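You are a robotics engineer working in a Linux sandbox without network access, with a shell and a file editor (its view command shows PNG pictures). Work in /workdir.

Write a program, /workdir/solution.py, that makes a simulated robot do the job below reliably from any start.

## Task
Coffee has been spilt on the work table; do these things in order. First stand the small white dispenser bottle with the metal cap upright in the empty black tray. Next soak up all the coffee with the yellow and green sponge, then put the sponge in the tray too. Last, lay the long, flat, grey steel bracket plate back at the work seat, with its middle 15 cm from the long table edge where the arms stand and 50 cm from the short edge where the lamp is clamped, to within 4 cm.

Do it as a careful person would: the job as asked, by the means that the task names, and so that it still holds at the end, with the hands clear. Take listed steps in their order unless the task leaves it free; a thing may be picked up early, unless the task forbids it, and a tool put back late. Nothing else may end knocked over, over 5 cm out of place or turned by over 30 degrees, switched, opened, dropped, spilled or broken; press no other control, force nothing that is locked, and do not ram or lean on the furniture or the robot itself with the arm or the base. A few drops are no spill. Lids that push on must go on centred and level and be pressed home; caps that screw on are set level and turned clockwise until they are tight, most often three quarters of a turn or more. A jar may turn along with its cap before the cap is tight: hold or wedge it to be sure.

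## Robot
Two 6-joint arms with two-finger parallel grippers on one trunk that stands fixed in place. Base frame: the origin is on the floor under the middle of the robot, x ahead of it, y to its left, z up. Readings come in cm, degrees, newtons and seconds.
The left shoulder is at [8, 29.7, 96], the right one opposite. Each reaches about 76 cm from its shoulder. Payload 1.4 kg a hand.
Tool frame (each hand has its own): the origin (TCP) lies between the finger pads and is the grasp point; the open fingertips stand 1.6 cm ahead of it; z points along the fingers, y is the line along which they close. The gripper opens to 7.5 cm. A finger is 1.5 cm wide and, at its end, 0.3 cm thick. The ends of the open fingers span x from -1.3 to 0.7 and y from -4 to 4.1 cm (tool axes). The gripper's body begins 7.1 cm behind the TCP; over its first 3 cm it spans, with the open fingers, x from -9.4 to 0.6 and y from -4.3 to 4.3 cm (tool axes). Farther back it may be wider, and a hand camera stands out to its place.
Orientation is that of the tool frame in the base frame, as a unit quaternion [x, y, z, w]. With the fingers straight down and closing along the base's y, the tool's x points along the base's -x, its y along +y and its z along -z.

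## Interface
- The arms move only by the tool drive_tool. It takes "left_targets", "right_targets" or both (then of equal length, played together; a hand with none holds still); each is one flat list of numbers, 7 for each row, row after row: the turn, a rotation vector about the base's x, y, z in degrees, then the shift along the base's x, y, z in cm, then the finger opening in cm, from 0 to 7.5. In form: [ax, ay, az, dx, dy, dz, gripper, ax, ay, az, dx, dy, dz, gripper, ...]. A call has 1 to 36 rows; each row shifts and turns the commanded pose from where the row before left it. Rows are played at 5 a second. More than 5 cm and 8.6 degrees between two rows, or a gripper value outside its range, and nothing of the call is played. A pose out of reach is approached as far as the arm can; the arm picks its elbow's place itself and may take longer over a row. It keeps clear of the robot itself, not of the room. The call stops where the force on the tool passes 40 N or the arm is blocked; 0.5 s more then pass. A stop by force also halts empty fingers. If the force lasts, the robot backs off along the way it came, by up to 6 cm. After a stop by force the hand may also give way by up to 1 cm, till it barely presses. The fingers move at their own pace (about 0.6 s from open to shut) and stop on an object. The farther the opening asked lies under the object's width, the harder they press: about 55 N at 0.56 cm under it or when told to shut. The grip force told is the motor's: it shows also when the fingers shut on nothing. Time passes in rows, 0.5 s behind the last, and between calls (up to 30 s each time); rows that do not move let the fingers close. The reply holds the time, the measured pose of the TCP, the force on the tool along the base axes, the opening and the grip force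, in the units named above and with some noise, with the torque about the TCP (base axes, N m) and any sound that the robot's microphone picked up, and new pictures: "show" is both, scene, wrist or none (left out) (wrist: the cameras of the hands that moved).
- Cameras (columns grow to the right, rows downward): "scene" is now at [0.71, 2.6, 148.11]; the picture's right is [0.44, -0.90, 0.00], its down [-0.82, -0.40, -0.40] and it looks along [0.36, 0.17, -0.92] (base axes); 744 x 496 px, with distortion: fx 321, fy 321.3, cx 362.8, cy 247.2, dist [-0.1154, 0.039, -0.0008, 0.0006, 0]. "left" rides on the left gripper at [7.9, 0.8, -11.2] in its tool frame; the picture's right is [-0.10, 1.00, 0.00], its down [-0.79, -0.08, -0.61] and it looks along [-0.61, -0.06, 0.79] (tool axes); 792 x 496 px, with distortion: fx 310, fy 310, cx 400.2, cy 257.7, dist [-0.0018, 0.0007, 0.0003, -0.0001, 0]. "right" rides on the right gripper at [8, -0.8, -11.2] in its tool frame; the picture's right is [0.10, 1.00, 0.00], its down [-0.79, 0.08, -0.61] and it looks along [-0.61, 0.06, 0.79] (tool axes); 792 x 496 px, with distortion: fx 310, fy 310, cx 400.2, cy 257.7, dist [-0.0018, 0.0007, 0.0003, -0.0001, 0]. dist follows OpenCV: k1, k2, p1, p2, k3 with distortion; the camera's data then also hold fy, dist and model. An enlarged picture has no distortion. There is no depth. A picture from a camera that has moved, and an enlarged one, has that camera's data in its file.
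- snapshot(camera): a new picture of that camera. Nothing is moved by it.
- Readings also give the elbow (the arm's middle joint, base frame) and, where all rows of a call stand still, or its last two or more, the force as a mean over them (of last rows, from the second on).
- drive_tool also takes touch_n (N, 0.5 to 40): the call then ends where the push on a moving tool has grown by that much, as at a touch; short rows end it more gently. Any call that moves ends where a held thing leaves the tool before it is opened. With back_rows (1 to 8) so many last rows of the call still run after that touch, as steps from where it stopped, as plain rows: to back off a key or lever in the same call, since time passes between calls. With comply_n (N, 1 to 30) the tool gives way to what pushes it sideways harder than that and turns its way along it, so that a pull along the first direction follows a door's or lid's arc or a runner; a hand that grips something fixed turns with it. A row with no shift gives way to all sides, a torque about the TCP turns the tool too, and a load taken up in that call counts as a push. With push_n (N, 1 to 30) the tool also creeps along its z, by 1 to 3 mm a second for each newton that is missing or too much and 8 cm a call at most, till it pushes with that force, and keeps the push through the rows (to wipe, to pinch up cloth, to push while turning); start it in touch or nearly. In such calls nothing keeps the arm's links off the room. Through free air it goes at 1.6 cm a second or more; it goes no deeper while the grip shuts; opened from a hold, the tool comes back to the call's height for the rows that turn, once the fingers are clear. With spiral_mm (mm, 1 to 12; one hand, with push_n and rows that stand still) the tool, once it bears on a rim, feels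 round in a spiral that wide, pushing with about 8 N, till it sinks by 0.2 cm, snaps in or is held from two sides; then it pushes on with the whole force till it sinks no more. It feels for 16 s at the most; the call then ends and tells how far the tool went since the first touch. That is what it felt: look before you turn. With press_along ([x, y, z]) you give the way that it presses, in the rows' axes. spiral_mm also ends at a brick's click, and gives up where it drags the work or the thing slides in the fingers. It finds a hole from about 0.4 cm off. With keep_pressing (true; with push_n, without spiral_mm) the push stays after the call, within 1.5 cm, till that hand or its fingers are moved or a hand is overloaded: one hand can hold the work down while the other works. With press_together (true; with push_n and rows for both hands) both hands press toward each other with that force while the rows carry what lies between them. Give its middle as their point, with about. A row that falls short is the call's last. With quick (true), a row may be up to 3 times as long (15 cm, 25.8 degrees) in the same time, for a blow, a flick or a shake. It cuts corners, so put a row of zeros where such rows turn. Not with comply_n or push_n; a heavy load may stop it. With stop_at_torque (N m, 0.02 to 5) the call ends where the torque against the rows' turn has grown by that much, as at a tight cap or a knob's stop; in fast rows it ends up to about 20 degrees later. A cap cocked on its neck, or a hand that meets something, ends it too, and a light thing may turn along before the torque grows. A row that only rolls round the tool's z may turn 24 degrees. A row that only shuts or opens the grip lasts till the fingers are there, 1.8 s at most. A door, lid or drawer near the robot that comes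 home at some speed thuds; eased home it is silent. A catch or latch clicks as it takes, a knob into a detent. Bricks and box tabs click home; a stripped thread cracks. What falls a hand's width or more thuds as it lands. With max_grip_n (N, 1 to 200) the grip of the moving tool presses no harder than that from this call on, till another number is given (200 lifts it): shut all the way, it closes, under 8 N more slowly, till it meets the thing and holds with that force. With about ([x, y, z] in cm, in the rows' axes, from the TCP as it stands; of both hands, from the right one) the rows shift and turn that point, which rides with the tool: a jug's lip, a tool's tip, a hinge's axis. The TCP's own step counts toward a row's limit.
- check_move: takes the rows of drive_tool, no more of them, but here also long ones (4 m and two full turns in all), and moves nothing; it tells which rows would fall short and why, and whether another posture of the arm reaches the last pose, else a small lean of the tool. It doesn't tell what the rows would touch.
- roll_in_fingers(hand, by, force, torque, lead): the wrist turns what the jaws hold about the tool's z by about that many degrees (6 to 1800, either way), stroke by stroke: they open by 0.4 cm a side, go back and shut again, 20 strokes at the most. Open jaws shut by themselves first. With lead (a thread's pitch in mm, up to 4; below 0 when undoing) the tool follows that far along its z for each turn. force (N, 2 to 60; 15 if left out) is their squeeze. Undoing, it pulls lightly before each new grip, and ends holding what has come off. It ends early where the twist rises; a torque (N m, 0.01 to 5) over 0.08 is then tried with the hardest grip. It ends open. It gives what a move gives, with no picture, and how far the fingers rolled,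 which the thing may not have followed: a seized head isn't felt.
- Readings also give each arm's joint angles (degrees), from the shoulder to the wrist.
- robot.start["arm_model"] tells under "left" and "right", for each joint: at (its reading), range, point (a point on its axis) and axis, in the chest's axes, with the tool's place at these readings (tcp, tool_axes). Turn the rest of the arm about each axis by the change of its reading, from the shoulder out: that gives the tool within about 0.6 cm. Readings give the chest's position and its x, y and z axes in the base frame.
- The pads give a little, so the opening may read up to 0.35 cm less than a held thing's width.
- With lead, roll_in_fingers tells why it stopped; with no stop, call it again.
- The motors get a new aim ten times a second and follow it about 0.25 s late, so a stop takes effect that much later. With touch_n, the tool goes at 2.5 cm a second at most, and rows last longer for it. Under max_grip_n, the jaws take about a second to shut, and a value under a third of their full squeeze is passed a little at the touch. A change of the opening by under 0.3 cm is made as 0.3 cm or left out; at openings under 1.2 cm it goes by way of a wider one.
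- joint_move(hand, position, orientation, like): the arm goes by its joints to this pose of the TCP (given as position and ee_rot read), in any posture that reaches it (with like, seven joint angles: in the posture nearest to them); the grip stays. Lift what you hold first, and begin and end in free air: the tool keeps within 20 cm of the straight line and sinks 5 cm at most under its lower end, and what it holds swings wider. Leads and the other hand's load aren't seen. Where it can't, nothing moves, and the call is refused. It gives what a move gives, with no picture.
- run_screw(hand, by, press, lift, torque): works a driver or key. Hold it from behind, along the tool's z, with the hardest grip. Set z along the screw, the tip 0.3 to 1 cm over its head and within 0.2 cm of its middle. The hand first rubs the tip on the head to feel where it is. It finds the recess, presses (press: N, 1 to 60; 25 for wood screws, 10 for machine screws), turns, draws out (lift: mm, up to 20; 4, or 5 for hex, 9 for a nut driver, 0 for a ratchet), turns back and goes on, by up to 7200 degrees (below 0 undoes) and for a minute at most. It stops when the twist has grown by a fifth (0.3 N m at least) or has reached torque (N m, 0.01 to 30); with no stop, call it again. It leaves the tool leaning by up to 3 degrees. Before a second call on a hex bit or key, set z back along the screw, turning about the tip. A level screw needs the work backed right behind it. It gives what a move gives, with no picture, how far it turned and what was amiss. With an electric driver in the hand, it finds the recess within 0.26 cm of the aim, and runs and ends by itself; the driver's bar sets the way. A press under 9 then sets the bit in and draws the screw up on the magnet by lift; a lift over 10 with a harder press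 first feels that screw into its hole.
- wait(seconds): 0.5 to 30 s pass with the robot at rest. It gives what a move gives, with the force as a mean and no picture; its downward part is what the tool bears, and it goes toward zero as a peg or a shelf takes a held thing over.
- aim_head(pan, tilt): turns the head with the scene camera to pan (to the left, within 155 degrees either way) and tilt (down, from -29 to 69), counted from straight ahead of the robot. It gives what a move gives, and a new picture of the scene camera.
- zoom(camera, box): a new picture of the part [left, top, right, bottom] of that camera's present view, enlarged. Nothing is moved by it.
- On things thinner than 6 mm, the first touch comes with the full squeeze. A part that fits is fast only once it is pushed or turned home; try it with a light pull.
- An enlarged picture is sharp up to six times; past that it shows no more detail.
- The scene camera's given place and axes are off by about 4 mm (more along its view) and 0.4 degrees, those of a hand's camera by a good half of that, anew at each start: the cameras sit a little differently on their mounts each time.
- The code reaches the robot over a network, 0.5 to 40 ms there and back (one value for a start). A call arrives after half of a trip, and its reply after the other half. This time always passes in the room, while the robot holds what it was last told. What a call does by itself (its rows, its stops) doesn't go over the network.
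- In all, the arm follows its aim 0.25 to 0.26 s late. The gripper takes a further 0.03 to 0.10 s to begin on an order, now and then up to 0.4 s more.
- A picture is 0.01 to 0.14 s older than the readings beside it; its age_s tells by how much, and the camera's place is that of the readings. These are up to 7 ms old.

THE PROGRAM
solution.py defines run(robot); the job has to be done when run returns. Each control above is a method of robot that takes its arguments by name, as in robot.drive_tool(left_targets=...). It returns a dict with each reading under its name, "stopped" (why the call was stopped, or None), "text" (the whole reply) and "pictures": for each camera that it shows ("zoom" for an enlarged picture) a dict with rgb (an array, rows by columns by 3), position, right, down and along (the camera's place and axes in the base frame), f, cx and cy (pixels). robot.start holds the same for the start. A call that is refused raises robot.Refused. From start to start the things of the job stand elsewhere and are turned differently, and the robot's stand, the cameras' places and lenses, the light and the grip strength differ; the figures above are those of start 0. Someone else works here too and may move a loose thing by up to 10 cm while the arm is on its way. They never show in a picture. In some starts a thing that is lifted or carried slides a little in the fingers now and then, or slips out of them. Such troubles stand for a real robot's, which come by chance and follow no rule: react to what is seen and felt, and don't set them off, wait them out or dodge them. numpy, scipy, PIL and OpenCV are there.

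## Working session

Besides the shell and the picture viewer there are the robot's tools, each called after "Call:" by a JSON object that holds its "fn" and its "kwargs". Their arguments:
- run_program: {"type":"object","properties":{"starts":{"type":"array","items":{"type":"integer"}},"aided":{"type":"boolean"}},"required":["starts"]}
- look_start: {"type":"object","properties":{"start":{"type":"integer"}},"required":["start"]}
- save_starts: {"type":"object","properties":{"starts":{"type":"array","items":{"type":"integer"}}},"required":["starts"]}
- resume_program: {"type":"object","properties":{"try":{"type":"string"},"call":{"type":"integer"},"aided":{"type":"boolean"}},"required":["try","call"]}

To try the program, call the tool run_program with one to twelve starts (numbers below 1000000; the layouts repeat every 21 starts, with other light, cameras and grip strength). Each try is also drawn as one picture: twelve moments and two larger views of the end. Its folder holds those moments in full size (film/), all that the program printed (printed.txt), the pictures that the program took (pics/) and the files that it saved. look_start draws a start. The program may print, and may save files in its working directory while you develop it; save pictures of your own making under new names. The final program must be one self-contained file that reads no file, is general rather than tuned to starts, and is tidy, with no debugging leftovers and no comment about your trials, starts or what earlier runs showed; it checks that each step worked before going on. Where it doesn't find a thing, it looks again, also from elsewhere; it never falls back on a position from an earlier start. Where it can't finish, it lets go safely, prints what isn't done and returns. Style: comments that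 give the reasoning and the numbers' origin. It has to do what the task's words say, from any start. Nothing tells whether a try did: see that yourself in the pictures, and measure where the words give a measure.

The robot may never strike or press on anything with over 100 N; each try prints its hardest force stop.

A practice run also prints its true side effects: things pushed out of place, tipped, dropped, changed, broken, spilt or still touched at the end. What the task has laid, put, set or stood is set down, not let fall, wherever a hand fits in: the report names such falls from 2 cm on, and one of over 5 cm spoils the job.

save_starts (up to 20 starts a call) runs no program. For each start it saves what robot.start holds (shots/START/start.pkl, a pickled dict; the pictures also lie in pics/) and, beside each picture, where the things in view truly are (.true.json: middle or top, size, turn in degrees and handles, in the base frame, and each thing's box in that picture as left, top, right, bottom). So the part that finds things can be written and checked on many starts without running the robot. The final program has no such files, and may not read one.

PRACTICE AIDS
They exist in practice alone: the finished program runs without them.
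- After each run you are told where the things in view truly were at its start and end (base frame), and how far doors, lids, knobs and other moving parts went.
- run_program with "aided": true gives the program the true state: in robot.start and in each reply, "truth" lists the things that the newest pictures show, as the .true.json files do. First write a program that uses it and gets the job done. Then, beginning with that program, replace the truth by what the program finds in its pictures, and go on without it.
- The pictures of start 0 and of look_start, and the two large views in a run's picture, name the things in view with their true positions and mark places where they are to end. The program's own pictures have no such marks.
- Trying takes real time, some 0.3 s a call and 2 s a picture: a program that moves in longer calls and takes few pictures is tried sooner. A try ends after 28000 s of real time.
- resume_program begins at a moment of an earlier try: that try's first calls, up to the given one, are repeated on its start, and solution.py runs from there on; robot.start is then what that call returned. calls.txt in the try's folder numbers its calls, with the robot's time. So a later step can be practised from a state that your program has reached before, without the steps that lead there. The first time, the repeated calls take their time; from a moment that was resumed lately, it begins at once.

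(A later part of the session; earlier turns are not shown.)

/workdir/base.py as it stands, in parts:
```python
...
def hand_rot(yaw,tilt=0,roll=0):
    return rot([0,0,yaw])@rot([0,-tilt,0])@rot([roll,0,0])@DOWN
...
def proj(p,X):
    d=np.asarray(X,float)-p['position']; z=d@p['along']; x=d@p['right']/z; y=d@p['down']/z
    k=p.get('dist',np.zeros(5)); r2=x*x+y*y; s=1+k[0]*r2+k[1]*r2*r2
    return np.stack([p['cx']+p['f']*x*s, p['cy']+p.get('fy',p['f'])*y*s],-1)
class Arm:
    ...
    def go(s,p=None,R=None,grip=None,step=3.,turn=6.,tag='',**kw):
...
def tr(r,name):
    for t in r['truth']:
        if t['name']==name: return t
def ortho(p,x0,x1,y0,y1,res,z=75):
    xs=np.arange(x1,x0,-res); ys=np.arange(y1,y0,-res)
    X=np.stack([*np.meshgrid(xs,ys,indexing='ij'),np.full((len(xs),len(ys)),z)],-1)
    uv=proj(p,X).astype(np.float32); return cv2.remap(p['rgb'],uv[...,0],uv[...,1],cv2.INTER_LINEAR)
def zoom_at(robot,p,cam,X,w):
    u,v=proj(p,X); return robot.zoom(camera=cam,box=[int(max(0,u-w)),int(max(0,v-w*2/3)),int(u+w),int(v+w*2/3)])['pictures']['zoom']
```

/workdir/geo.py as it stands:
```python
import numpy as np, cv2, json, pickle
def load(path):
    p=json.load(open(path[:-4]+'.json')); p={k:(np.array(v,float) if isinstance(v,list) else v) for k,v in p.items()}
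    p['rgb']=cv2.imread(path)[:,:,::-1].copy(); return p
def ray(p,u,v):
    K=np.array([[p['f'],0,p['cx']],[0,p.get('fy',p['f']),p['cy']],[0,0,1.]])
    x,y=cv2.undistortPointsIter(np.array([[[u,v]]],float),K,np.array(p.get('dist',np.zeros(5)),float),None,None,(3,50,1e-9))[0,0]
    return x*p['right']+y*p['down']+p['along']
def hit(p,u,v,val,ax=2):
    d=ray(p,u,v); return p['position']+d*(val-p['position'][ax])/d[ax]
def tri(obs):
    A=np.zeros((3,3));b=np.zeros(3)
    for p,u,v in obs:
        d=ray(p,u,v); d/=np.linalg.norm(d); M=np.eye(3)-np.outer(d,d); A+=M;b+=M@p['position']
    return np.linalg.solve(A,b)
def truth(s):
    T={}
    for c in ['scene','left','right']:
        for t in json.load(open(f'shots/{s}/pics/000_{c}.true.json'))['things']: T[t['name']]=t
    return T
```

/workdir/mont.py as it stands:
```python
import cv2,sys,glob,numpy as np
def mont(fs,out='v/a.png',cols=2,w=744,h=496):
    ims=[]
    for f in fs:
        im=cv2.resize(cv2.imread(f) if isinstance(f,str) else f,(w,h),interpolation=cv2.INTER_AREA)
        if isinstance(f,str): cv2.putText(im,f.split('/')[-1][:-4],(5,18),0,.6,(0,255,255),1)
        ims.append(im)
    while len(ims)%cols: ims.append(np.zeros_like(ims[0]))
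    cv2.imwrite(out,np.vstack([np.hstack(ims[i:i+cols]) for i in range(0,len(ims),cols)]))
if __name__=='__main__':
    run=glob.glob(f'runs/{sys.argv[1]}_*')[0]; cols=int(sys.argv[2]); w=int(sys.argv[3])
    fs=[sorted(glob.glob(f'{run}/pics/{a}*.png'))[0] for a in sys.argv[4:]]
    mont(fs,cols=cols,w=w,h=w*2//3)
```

```bash
cd /workdir; head -16 runs/006_start4/printed.txt | cut -c1-200; ls runs/006_start4 runs/006_start4/pics | grep png | tr '\n' ' '; python3 - <<'EOF'
from mont import *
d='runs/006_start4/'
fs=sorted(glob.glob(d+'o*.png')) or sorted(glob.glob('o*.png'))
l=sorted(glob.glob(d+'pics/*left.png'))
mont(fs+l[1:],cols=4,w=400,h=280)
EOF
```

```text
above    t2.9 l p [41.31 28.1  84.17] err [-0.29 -0.1   0.17] [0.2 0.2 0.2] F [-7.5, -1.1, 0.8] w 7.5 0.0  
down     t4.5 l p [41.83 28.11 78.06] err [ 0.23 -0.09  0.46] [ 0.1 -0.7  0.1] F [-0.2, 0.5, 1.3] w 7.5 0.0  
grip     t8.2 l p [41.79 28.14 78.11] err [ 0.19 -0.06  0.51] [ 0.2 -0.4  0.1] F [1.7, 0.1, 2.4] w 2.83 12.3  
{'name': 'sponge', 'centre': [41.6, 28.0, 76.7], 'corners': [[46.2, 25.5, 75.6], [45.1, 31.8, 75.7], [36.9, 30.4, 75.5], [38.0, 24.2, 75.5]], 'top_z': 78.3}
lift     t9.3 l p [41.32 28.26 83.42] err [-0.28  0.06 -0.58] [0.2 0.7 0.2] F [0.7, -0.5, -2.6] w 2.42 13.7  
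{'name': 'sponge', 'centre': [41.1, 28.1, 81.4], 'corners': [[45.5, 25.6, 80.5], [44.5, 32.0, 80.7], [36.5, 30.7, 80.3], [37.7, 24.2, 80.4]], 'top_z': 83.5}
         t10.0 l p [41.84 28.23 83.33] err [0.24 0.03 0.33] [ 0.  -0.5  0.2] F [0.6, -0.3, 1.5] w 2.1 15.3  
         t11.9 l p [29.95 42.1  85.6 ] err [-0.05  0.1  -0.4 ] [0.1 0.2 0.3] F [4.9, 1.1, -0.8] w 0.44 17.3  
         t14.3 l p [38.96 18.11 81.47] err [-0.04  0.11  0.47] [-0.1 -0.3 -0.1] F [-1.9, 2.2, 0.5] w 0.44 16.3  
press    t16.1 l p [39.31 18.1  78.58] err [0.31 0.1  1.38] [ 0.1 -0.6 -0.1] F [-0.6, 0.5, 5.3] w 0.4 19.1  
{'name': 'sponge', 'centre': [39.2, 15.8, 76.6], 'corners': [[43.8, 18.8, 75.4], [34.7, 19.0, 75.4], [34.5, 13.0, 75.4], [43.5, 12.7, 75.3]], 'top_z': 78.3}
         t17.0 l p [38.66 18.27 82.28] err [-0.34  0.27 -0.72] [ 0.3  1.  -0.1] F [1.1, 0.3, -2.7] w 0.4 19.0  
         t19.3 l p [30.19 42.28 85.52] err [ 0.19  0.28 -0.48] [0.3 0.3 0.3] F [4.9, 1.0, -1.1] w 0.4 19.0  
         t21.7 l p [38.75 17.98 80.98] err [-0.25 -0.02 -0.02] [-0.1 -0.2 -0.2] F [-7.7, 4.0, 1.5] w 0.4 19.2  
press    t23.2 l p [39.22 18.1  78.07] err [0.22 0.1  1.87] [ 0.2 -0.6  0. ] F [-0.9, 2.0, 10.0] w 0.4 18.6  
{'name': 'sponge', 'centre': [39.0, 15.8, 76.6], 'corners': [[43.7, 18.6, 75.3], [34.6, 19.0, 75.4], [34.3, 13.0, 75.7], [43.3, 12.5, 75.4]], 'top_z': 78.5}
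film.png o0.png o1.png o2.png o3.png o4.png 000_left.png 000_right.png 000_scene.png 001_scene.png 002_left.png 003_left.png 004_left.png 006_left.png 009_zoom.png 012_left.png 016_zoom.png 023_zoom.png 027_left.png 031_zoom.png 039_zoom.png 040_left.png 
```

View /workdir/v/a.png

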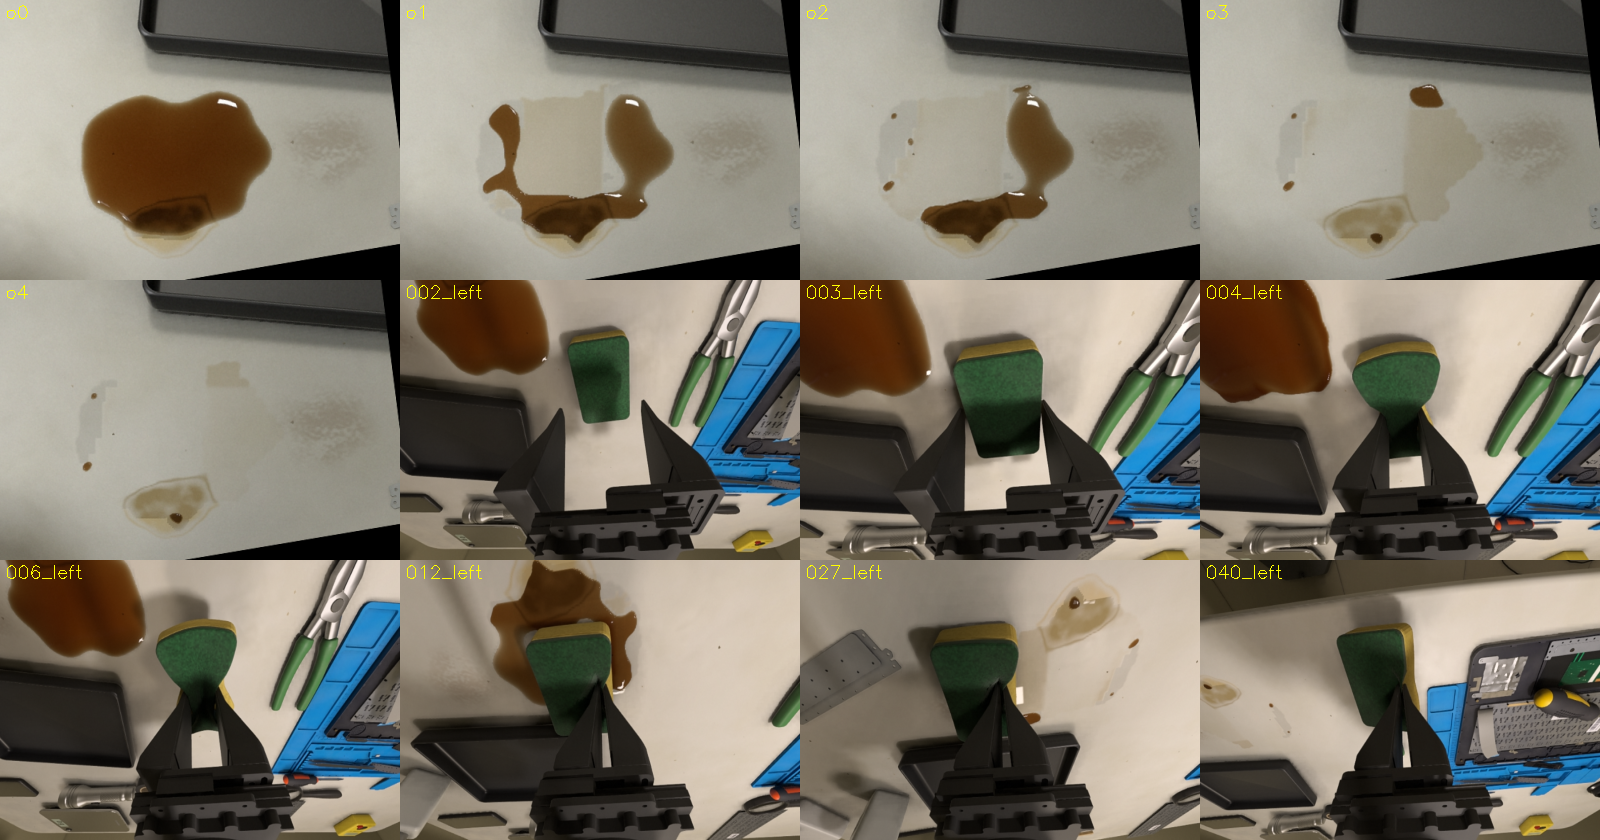

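```bash
cd /workdir
cat > e3.py <<'EOF'
def run(robot):
    L,Rr=Arm(robot,'left'),Arm(robot,'right')
    sp=tr(robot.start,'sponge'); c=np.array(sp['corners']); d=c[0]-c[3]; yaw=np.degrees(np.arctan2(d[1],d[0])); s=np.array(sp['centre'])
    g=np.array(tr(robot.start,'stained table front')['top'])+[4,3,0]
    br=tr(robot.start,'steel bracket')
    P=robot.aim_head(pan=10,tilt=62)['pictures']['scene']
    R=hand_rot(yaw)
    def S(): t=tr(L.r,'sponge'); print('     sponge',t and (t['centre'],[c[2] for c in t['corners']],t['top_z']))
    L.go([s[0],s[1],84],R,tag='above')
    L.go([s[0],s[1],77.0],step=1.5,tag='down')
    for w in (5.5,5,4.5,4.0): L.go(grip=w,tag='grip')
    L.go([s[0],s[1],84],show='wrist',tag='lift'); S()
    def look(n):
        keep=L.cp.copy(); L.go([keep[0],keep[1],83]); L.go([30,42,86]); 
        z=zoom_at(robot,P,'scene',g,75); cv2.imwrite(f'o{n}.png',ortho(z,g[0]-12,g[0]+10,g[1]-17,g[1]+13,.06)[:,:,::-1])
    R=hand_rot(0)
    for k in range(3):
        for x in (-0.5,-4.5):
            L.go([g[0]+x,g[1]+6,80],R)
            L.go([g[0]+x,g[1]+6,76.5],step=1,tag='press')
            L.go([g[0]+x,g[1]-10,76.5],step=.8,tag='sweep',show='wrist' if k==0 else 'none'); 
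            if k==0: S()
            L.go(L.cp+[0,0,4])
        look(k)
    L.go([30,42,90])
    b=np.array(br['centre']); a=br['yaw']+90
    Rr.go([24,-40,95]); Rr.go([24,-15,92]); R=hand_rot(a)
    Rr.go([b[0],b[1],82],R,grip=5.6,show='wrist'); robot.zoom(camera='right',box=[240,0,560,260])
    Rr.go([b[0],b[1],78.5],step=1,show='wrist')
    for z in (77,76.5,76,75.5): Rr.go([b[0],b[1],z],step=.5,tag='low')
    robot.snapshot(camera='right')
    Rr.go(grip=0,max_grip_n=30,show='wrist',tag='close'); print(tr(Rr.r,'steel bracket'))
    Rr.go([b[0],b[1],82],step=1,show='wrist',tag='lift'); print(tr(Rr.r,'steel bracket'))
EOF
cat base.py e3.py > solution.py
```

```text
(no output)
```

Call:
{"fn": "run_program", "kwargs": {"starts": [4], "aided": true}}

```text
start 4: the program ran to its end; ended at 89 s after 54 calls; force stops 0; side effects: sponge is still touched; picture: runs/007_start4/film.png
truly, at the start (base frame, cm): alcohol dispenser middle [54.6, -15.0, 79.6], turned -48.0 degrees; parts tray top [52.8, 4.5, 75.4], turned 85.0 degrees; sponge middle [41.6, 28.2, 76.6]; steel bracket middle [33.8, -9.2, 75.1], turned 15.0 degrees; stained table front top [35.0, 12.0, 75.0], turned -90.0 degrees; black parts tray middle [52.8, 4.5, 76.1], turned 85.0 degrees; pliers middle [39.9, 42.8, 75.8], turned -178.0 degrees; lamp switch middle [52.5, -28.6, 78.2], turned to 12.0 degrees (shut -12.0, open 12.0); keyboard flat lead middle [41.7, 54.6, 77.7], turned to -0.1 degrees (shut -25.0, open 150.0); insulating tape middle [71.7, 17.0, 75.9], turned -90.0 degrees; keyboard flat lead end middle [47.0, 56.4, 78.3], turned to -0.0 degrees (shut -25.0, open 150.0)
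truly, at the end (base frame, cm): alcohol dispenser middle [54.6, -15.0, 79.6], turned -48.0 degrees; parts tray top [52.8, 4.5, 75.4], turned 85.0 degrees; sponge middle [29.1, 42.7, 88.6]; steel bracket middle [35.1, -2.3, 75.1], turned 8.0 degrees; stained table front top [35.0, 12.0, 75.0], turned -90.0 degrees; pliers middle [39.9, 42.8, 75.8], turned -178.0 degrees; black parts tray middle [52.8, 4.5, 76.1], turned 85.0 degrees; lamp switch middle [52.5, -28.6, 78.2], turned to 12.0 degrees (shut -12.0, open 12.0); big flat screwdriver middle [41.3, 71.0, 77.0], turned 65.0 degrees; laptop top case middle [42.1, 69.0, 75.6], turned -90.0 degrees; new laptop keyboard middle [45.2, 69.3, 75.6], turned -90.0 degrees; steel pry tool middle [55.4, 65.6, 75.4], turned -92.0 degrees; silicone repair mat middle [50.7, 68.3, 75.4], turned -90.0 degrees; tweezers arm middle [62.0, 60.4, 76.1], turned to -0.0 degrees (shut 0.0, open 3.0); steel tweezers middle [62.0, 59.9, 75.6], turned -94.0 degrees; small screwdriver middle [66.1, 55.5, 76.7], turned 84.0 degrees
truly, parts that move: lamp switch turns from -12 (shut) to 12 (open) degrees: 12 at the start, 12 to 12 on the way, 12 at the end; keyboard flat lead turns from -25 (shut) to 150 (open) degrees: -0.1 at the start, -0.1 to -0.1 on the way, -0.1 at the end; keyboard flat lead end turns from -25 (shut) to 150 (open) degrees: -0 at the start, -0 to -0 on the way, -0 at the end; tweezers arm turns from 0 (shut) to 3 (open) degrees: -0 at the start, -0 to -0 on the way, -0 at the end
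.0] w 3.82 8.4  
press    t53.7 l p [38.55 21.26 77.45] err [0.05 0.26 0.95] [-0.1 -0.8 -0.1] F [-0.6, 1.2, 4.4] w 3.84 8.2  
sweep    t58.2 l p [38.51  6.41 77.34] err [0.01 1.41 0.84] [ 1.7 -0.6  0. ] F [-3.5, 5.4, 4.4] w 3.84 9.4  
         t59.1 l p [37.81  5.8  79.35] err [-0.69  0.8  -1.15] [ 1.3  0.8 -0.3] F [2.1, -0.8, -4.0] w 3.82 8.5  
         t60.8 l p [34.19 21.43 79.39] err [-0.31  0.43 -0.61] [0.7 0.3 0.2] F [4.8, -1.4, -1.5] w 3.82 8.0  
press    t62.1 l p [34.64 21.21 77.32] err [0.14 0.21 0.82] [ 0.3 -0.9  0.2] F [-1.4, 0.2, 6.0] w 3.84 9.7  
sweep    t66.6 l p [34.37  6.66 77.25] err [-0.13  1.66  0.75] [ 2.4 -0.3 -0.1] F [-5.9, 7.8, 5.6] w 3.84 8.7  
         t67.5 l p [33.97  5.87 79.77] err [-0.53  0.87 -0.73] [ 1.3  0.5 -0.2] F [-0.9, 0.9, -2.9] w 3.82 8.4  
         t68.2 l p [34.15  5.58 82.25] err [-0.35  0.58 -0.75] [ 1.   0.3 -0.1] F [0.5, 0.4, -1.6] w 3.82 8.0  
         t71.4 l p [29.37 42.35 86.06] err [-0.63  0.35  0.06] [0.5 0.  0.3] F [-6.0, -3.5, -1.1] w 3.82 8.0  
         t72.3 l p [29.38 42.31 89.57] err [-0.62  0.31 -0.43] [0.1 0.7 0.2] F [-0.8, -0.3, -2.8] w 3.82 8.5  
         t73.4 r p [ 24.02 -40.13  94.95] err [ 0.02 -0.13 -0.05] [ 0.1  0.2 -0. ] F [4.1, -0.9, 1.9] w 7.5 0.0  
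         t75.7 r p [ 23.78 -15.01  92.16] err [-0.22 -0.01  0.16] [0.3 0.5 0.1] F [-2.0, -1.3, -0.5] w 7.5 0.0  
         t79.8 r p [33.61 -9.27 82.12] err [-0.19 -0.07  0.12] [-0.2  0.1 -0.3] F [-4.1, -4.1, 0.8] w 5.61 0.0  
         t81.2 r p [33.95 -8.93 78.82] err [0.15 0.27 0.32] [ 0.3 -0.4 -0.2] F [1.8, -0.2, 2.0] w 5.61 0.1  
low      t82.3 r p [33.8  -9.12 77.3 ] err [0.   0.08 0.3 ] [ 0.3 -0.4 -0.2] F [-0.4, 0.2, 1.5] w 5.61 0.0  
low      t83.0 r p [33.84 -9.06 76.86] err [0.04 0.14 0.36] [ 0.3 -0.4 -0.3] F [0.2, 0.6, 2.9] w 5.61 0.1  
low      t83.7 r p [33.82 -9.02 76.82] err [0.02 0.18 0.82] [ 0.2 -0.5 -0.2] F [0.4, -0.3, 4.0] w 5.59 0.1  
low      t84.4 r p [33.87 -9.08 76.81] err [0.07 0.12 1.31] [ 0.2 -0.6 -0.2] F [-0.3, -0.9, 6.0] w 5.59 0.0  
close    t86.9 r p [34.84 -8.72 76.8 ] err [1.04 0.48 1.3 ] [ 0.8 -3.1 -0. ] F [0.0, -0.7, 4.8] w 0.0 35.0  
{'name': 'steel bracket', 'centre': [35.5, -1.8, 75.1], 'size': [4.0, 15.4, 0.3], 'yaw': 11.0, 'tilt': 0, 'foot_top_z': [75.0, 75.3]}
lift     t88.8 r p [33.56 -9.67 81.55] err [-0.24 -0.47 -0.45] [-1.1  0.4 -0. ] F [-0.1, 0.4, -1.9] w 0.0 35.6  
{'name': 'steel bracket', 'centre': [35.1, -2.3, 75.1], 'size': [4.0, 15.4, 0.3], 'yaw': 8.0, 'tilt': 0, 'foot_top_z': [75.0, 75.3]}
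```

```bash
cd /workdir; head -14 runs/007_start4/printed.txt | cut -c1-170;  python3 - <<'EOF'
from mont import *
d='runs/007_start4/'
fs=sorted(glob.glob(d+'o*.png'))
l=sorted(glob.glob(d+'pics/*left.png')); r=sorted(glob.glob(d+'pics/*right.png')); z=sorted(glob.glob(d+'pics/*zoom.png'))
mont(fs+l[1:3]+z[-1:]+r[2:5],cols=3,w=520,h=340)
EOF
```

```text
above    t2.9 l p [41.34 28.13 84.25] err [-0.26 -0.07  0.25] [0.1 0.2 0.2] F [-5.7, -1.0, 0.7] w 7.5 0.0  
down     t4.4 l p [41.87 28.14 77.48] err [ 0.27 -0.06  0.48] [ 0.1 -0.7  0.2] F [-0.1, -0.7, 1.7] w 7.5 0.0  
grip     t5.9 l p [41.83 28.12 77.43] err [ 0.23 -0.08  0.43] [ 0.1 -0.7  0.1] F [-0.2, -0.5, -0.3] w 5.4 4.6 stopped in row 1 (left hand): the held thing left the tool; 
grip     t6.6 l p [41.83 28.1  77.43] err [ 0.   -0.02  0.  ] [0. 0. 0.] F [-0.2, 0.1, -0.5] w 4.83 6.5 stopped in row 1 (left hand): the held thing left the tool; the co
grip     t7.3 l p [41.83 28.09 77.44] err [ 0.   -0.01  0.01] [0. 0. 0.] F [0.0, -0.4, 2.1] w 4.45 7.1 stopped in row 1 (left hand): the held thing left the tool; the com
grip     t8.0 l p [41.84 28.08 77.43] err [ 0.01 -0.01 -0.01] [0. 0. 0.] F [0.2, -0.8, 0.7] w 3.84 9.2 stopped in row 1 (left hand): the held thing left the tool; the com
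lift     t9.1 l p [41.22 28.1  83.53] err [-0.38 -0.1  -0.47] [0.1 0.7 0. ] F [0.5, 0.3, -3.0] w 3.82 7.3  
     sponge ([40.9, 28.1, 82.4], [81.2, 81.2, 81.3, 81.3], 84.2)
         t10.2 l p [38.83 20.95 80.48] err [ 0.33 -0.05  0.48] [ 0.  -0.9 -0.2] F [-1.2, 0.1, 1.9] w 3.82 8.2  
press    t11.5 l p [38.73 20.91 77.52] err [ 0.23 -0.09  1.02] [ 0.  -0.7 -0.2] F [-2.4, 1.1, 6.1] w 3.82 8.3  
sweep    t16.0 l p [38.74  5.99 77.44] err [0.24 0.99 0.94] [ 1.8 -0.7 -0.2] F [-4.1, 5.4, 4.2] w 3.82 9.0  
     sponge ([38.6, 5.9, 76.6], [75.3, 75.6, 75.4, 77.9], 78.3)
         t16.9 l p [38.33  5.5  79.61] err [-0.17  0.5  -0.89] [ 1.   0.9 -0.2] F [-0.6, 1.0, -2.6] w 3.82 8.3  
         t18.6 l p [34.33 21.14 79.7 ] err [-0.17  0.14 -0.3 ] [0.7 0.3 0.2] F [4.5, -1.6, -1.9] w 3.82 8.3  
```

View /workdir/v/a.png

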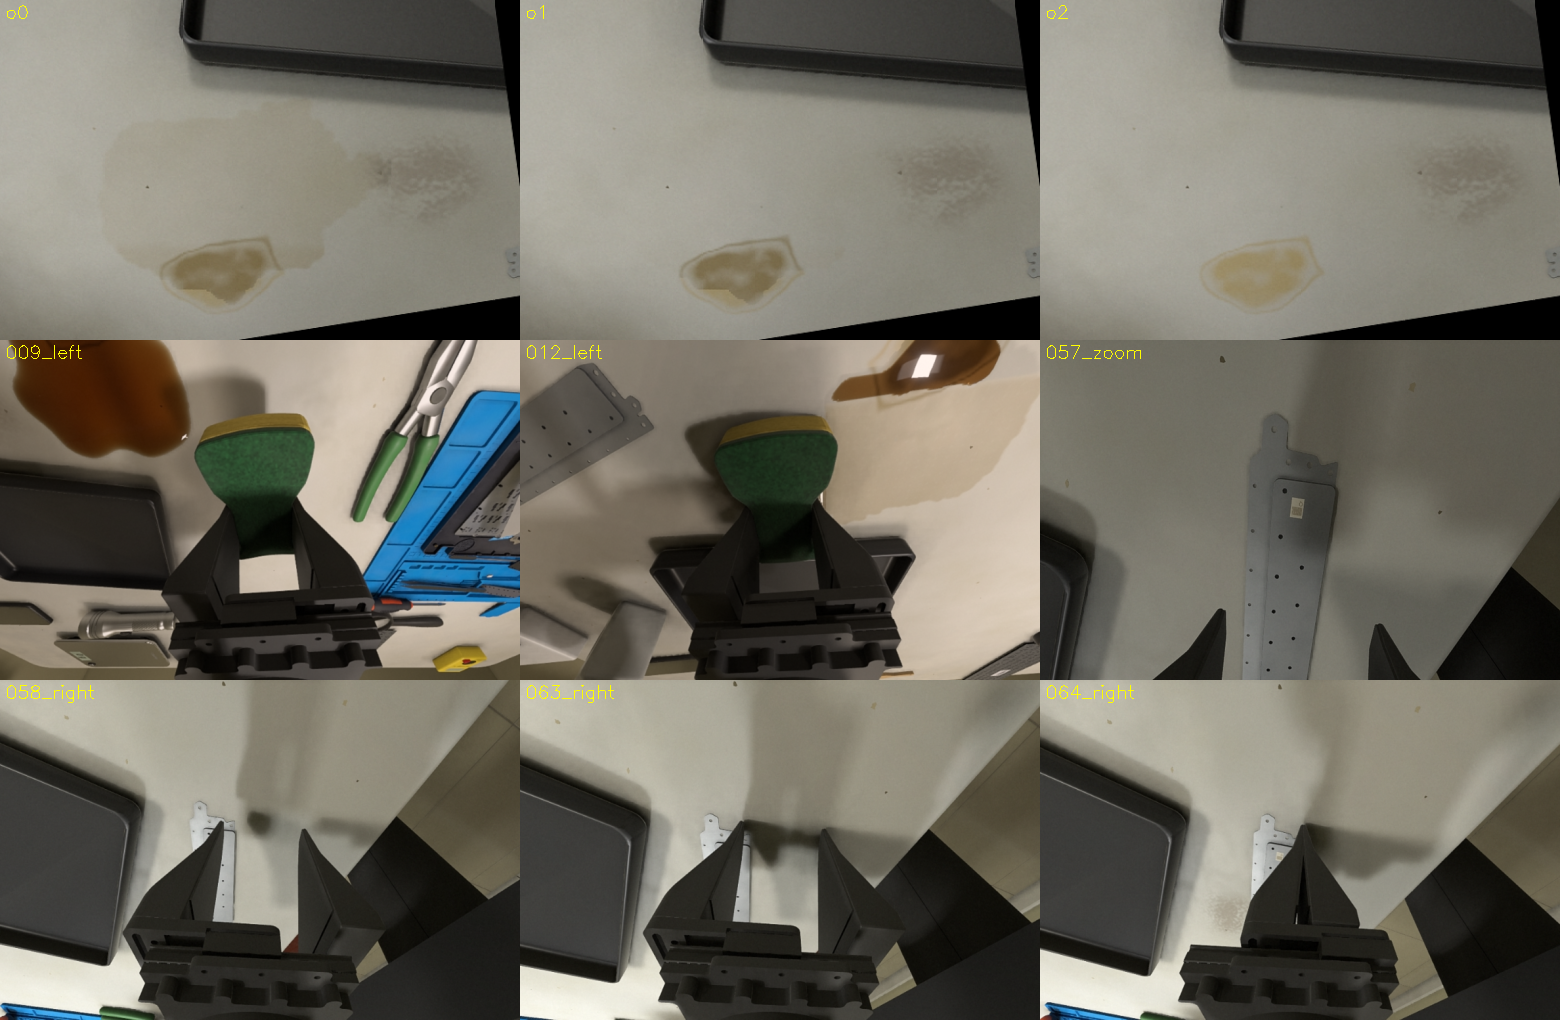

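```bash
cd /workdir; grep -m1 "held thing" runs/007_start4/printed.txt | cut -c100-400
cat > e4.py <<'EOF'
def zoom_on(robot,p,cam,X):
    uv=proj(p,X); h,w=p['rgb'].shape[:2]; lo=np.maximum(uv.min(0),0); hi=np.minimum(uv.max(0),[w,h])
    return robot.zoom(camera=cam,box=[int(lo[0]),int(lo[1]),int(hi[0]),int(hi[1])])['pictures']['zoom']
def cube(c,r,z0=75,z1=75): return np.array([[c[0]+a*r,c[1]+b*r,z] for a in (-1,1) for b in (-1,1) for z in (z0,z1)])
def run(robot):
    L,Rr=Arm(robot,'left'),Arm(robot,'right'); Arm.log=lambda s,t='':None
    L.go([30,32,96]); L.go([35,61,95],hand_rot(45,10))
    Rr.go([23,Rr.cp[1],95]); Rr.go([18,-48,95],hand_rot(-45))
    r=robot.aim_head(pan=8,tilt=58); P=r['pictures']['scene']
    zoom_on(robot,P,'scene',np.array([[20,-42,75],[20,50,75],[75,-42,85],[75,50,75]]))
    for n,rad,z in (('alcohol dispenser',8,84),('steel bracket',11,75),('sponge',8,78)):
        zoom_on(robot,P,'scene',cube(tr(r,n)['centre'],rad,75,z))
    robot.aim_head(pan=55,tilt=58)
    if tr(r,'sponge')['centre'][0] in (49.4,44.0): robot.aim_head(pan=35,tilt=20)
EOF
cat base.py e4.py > solution.py
```

```text
 w 5.4 4.6 stopped in row 1 (left hand): the held thing left the tool; the commanded pose is now the measured one 
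```

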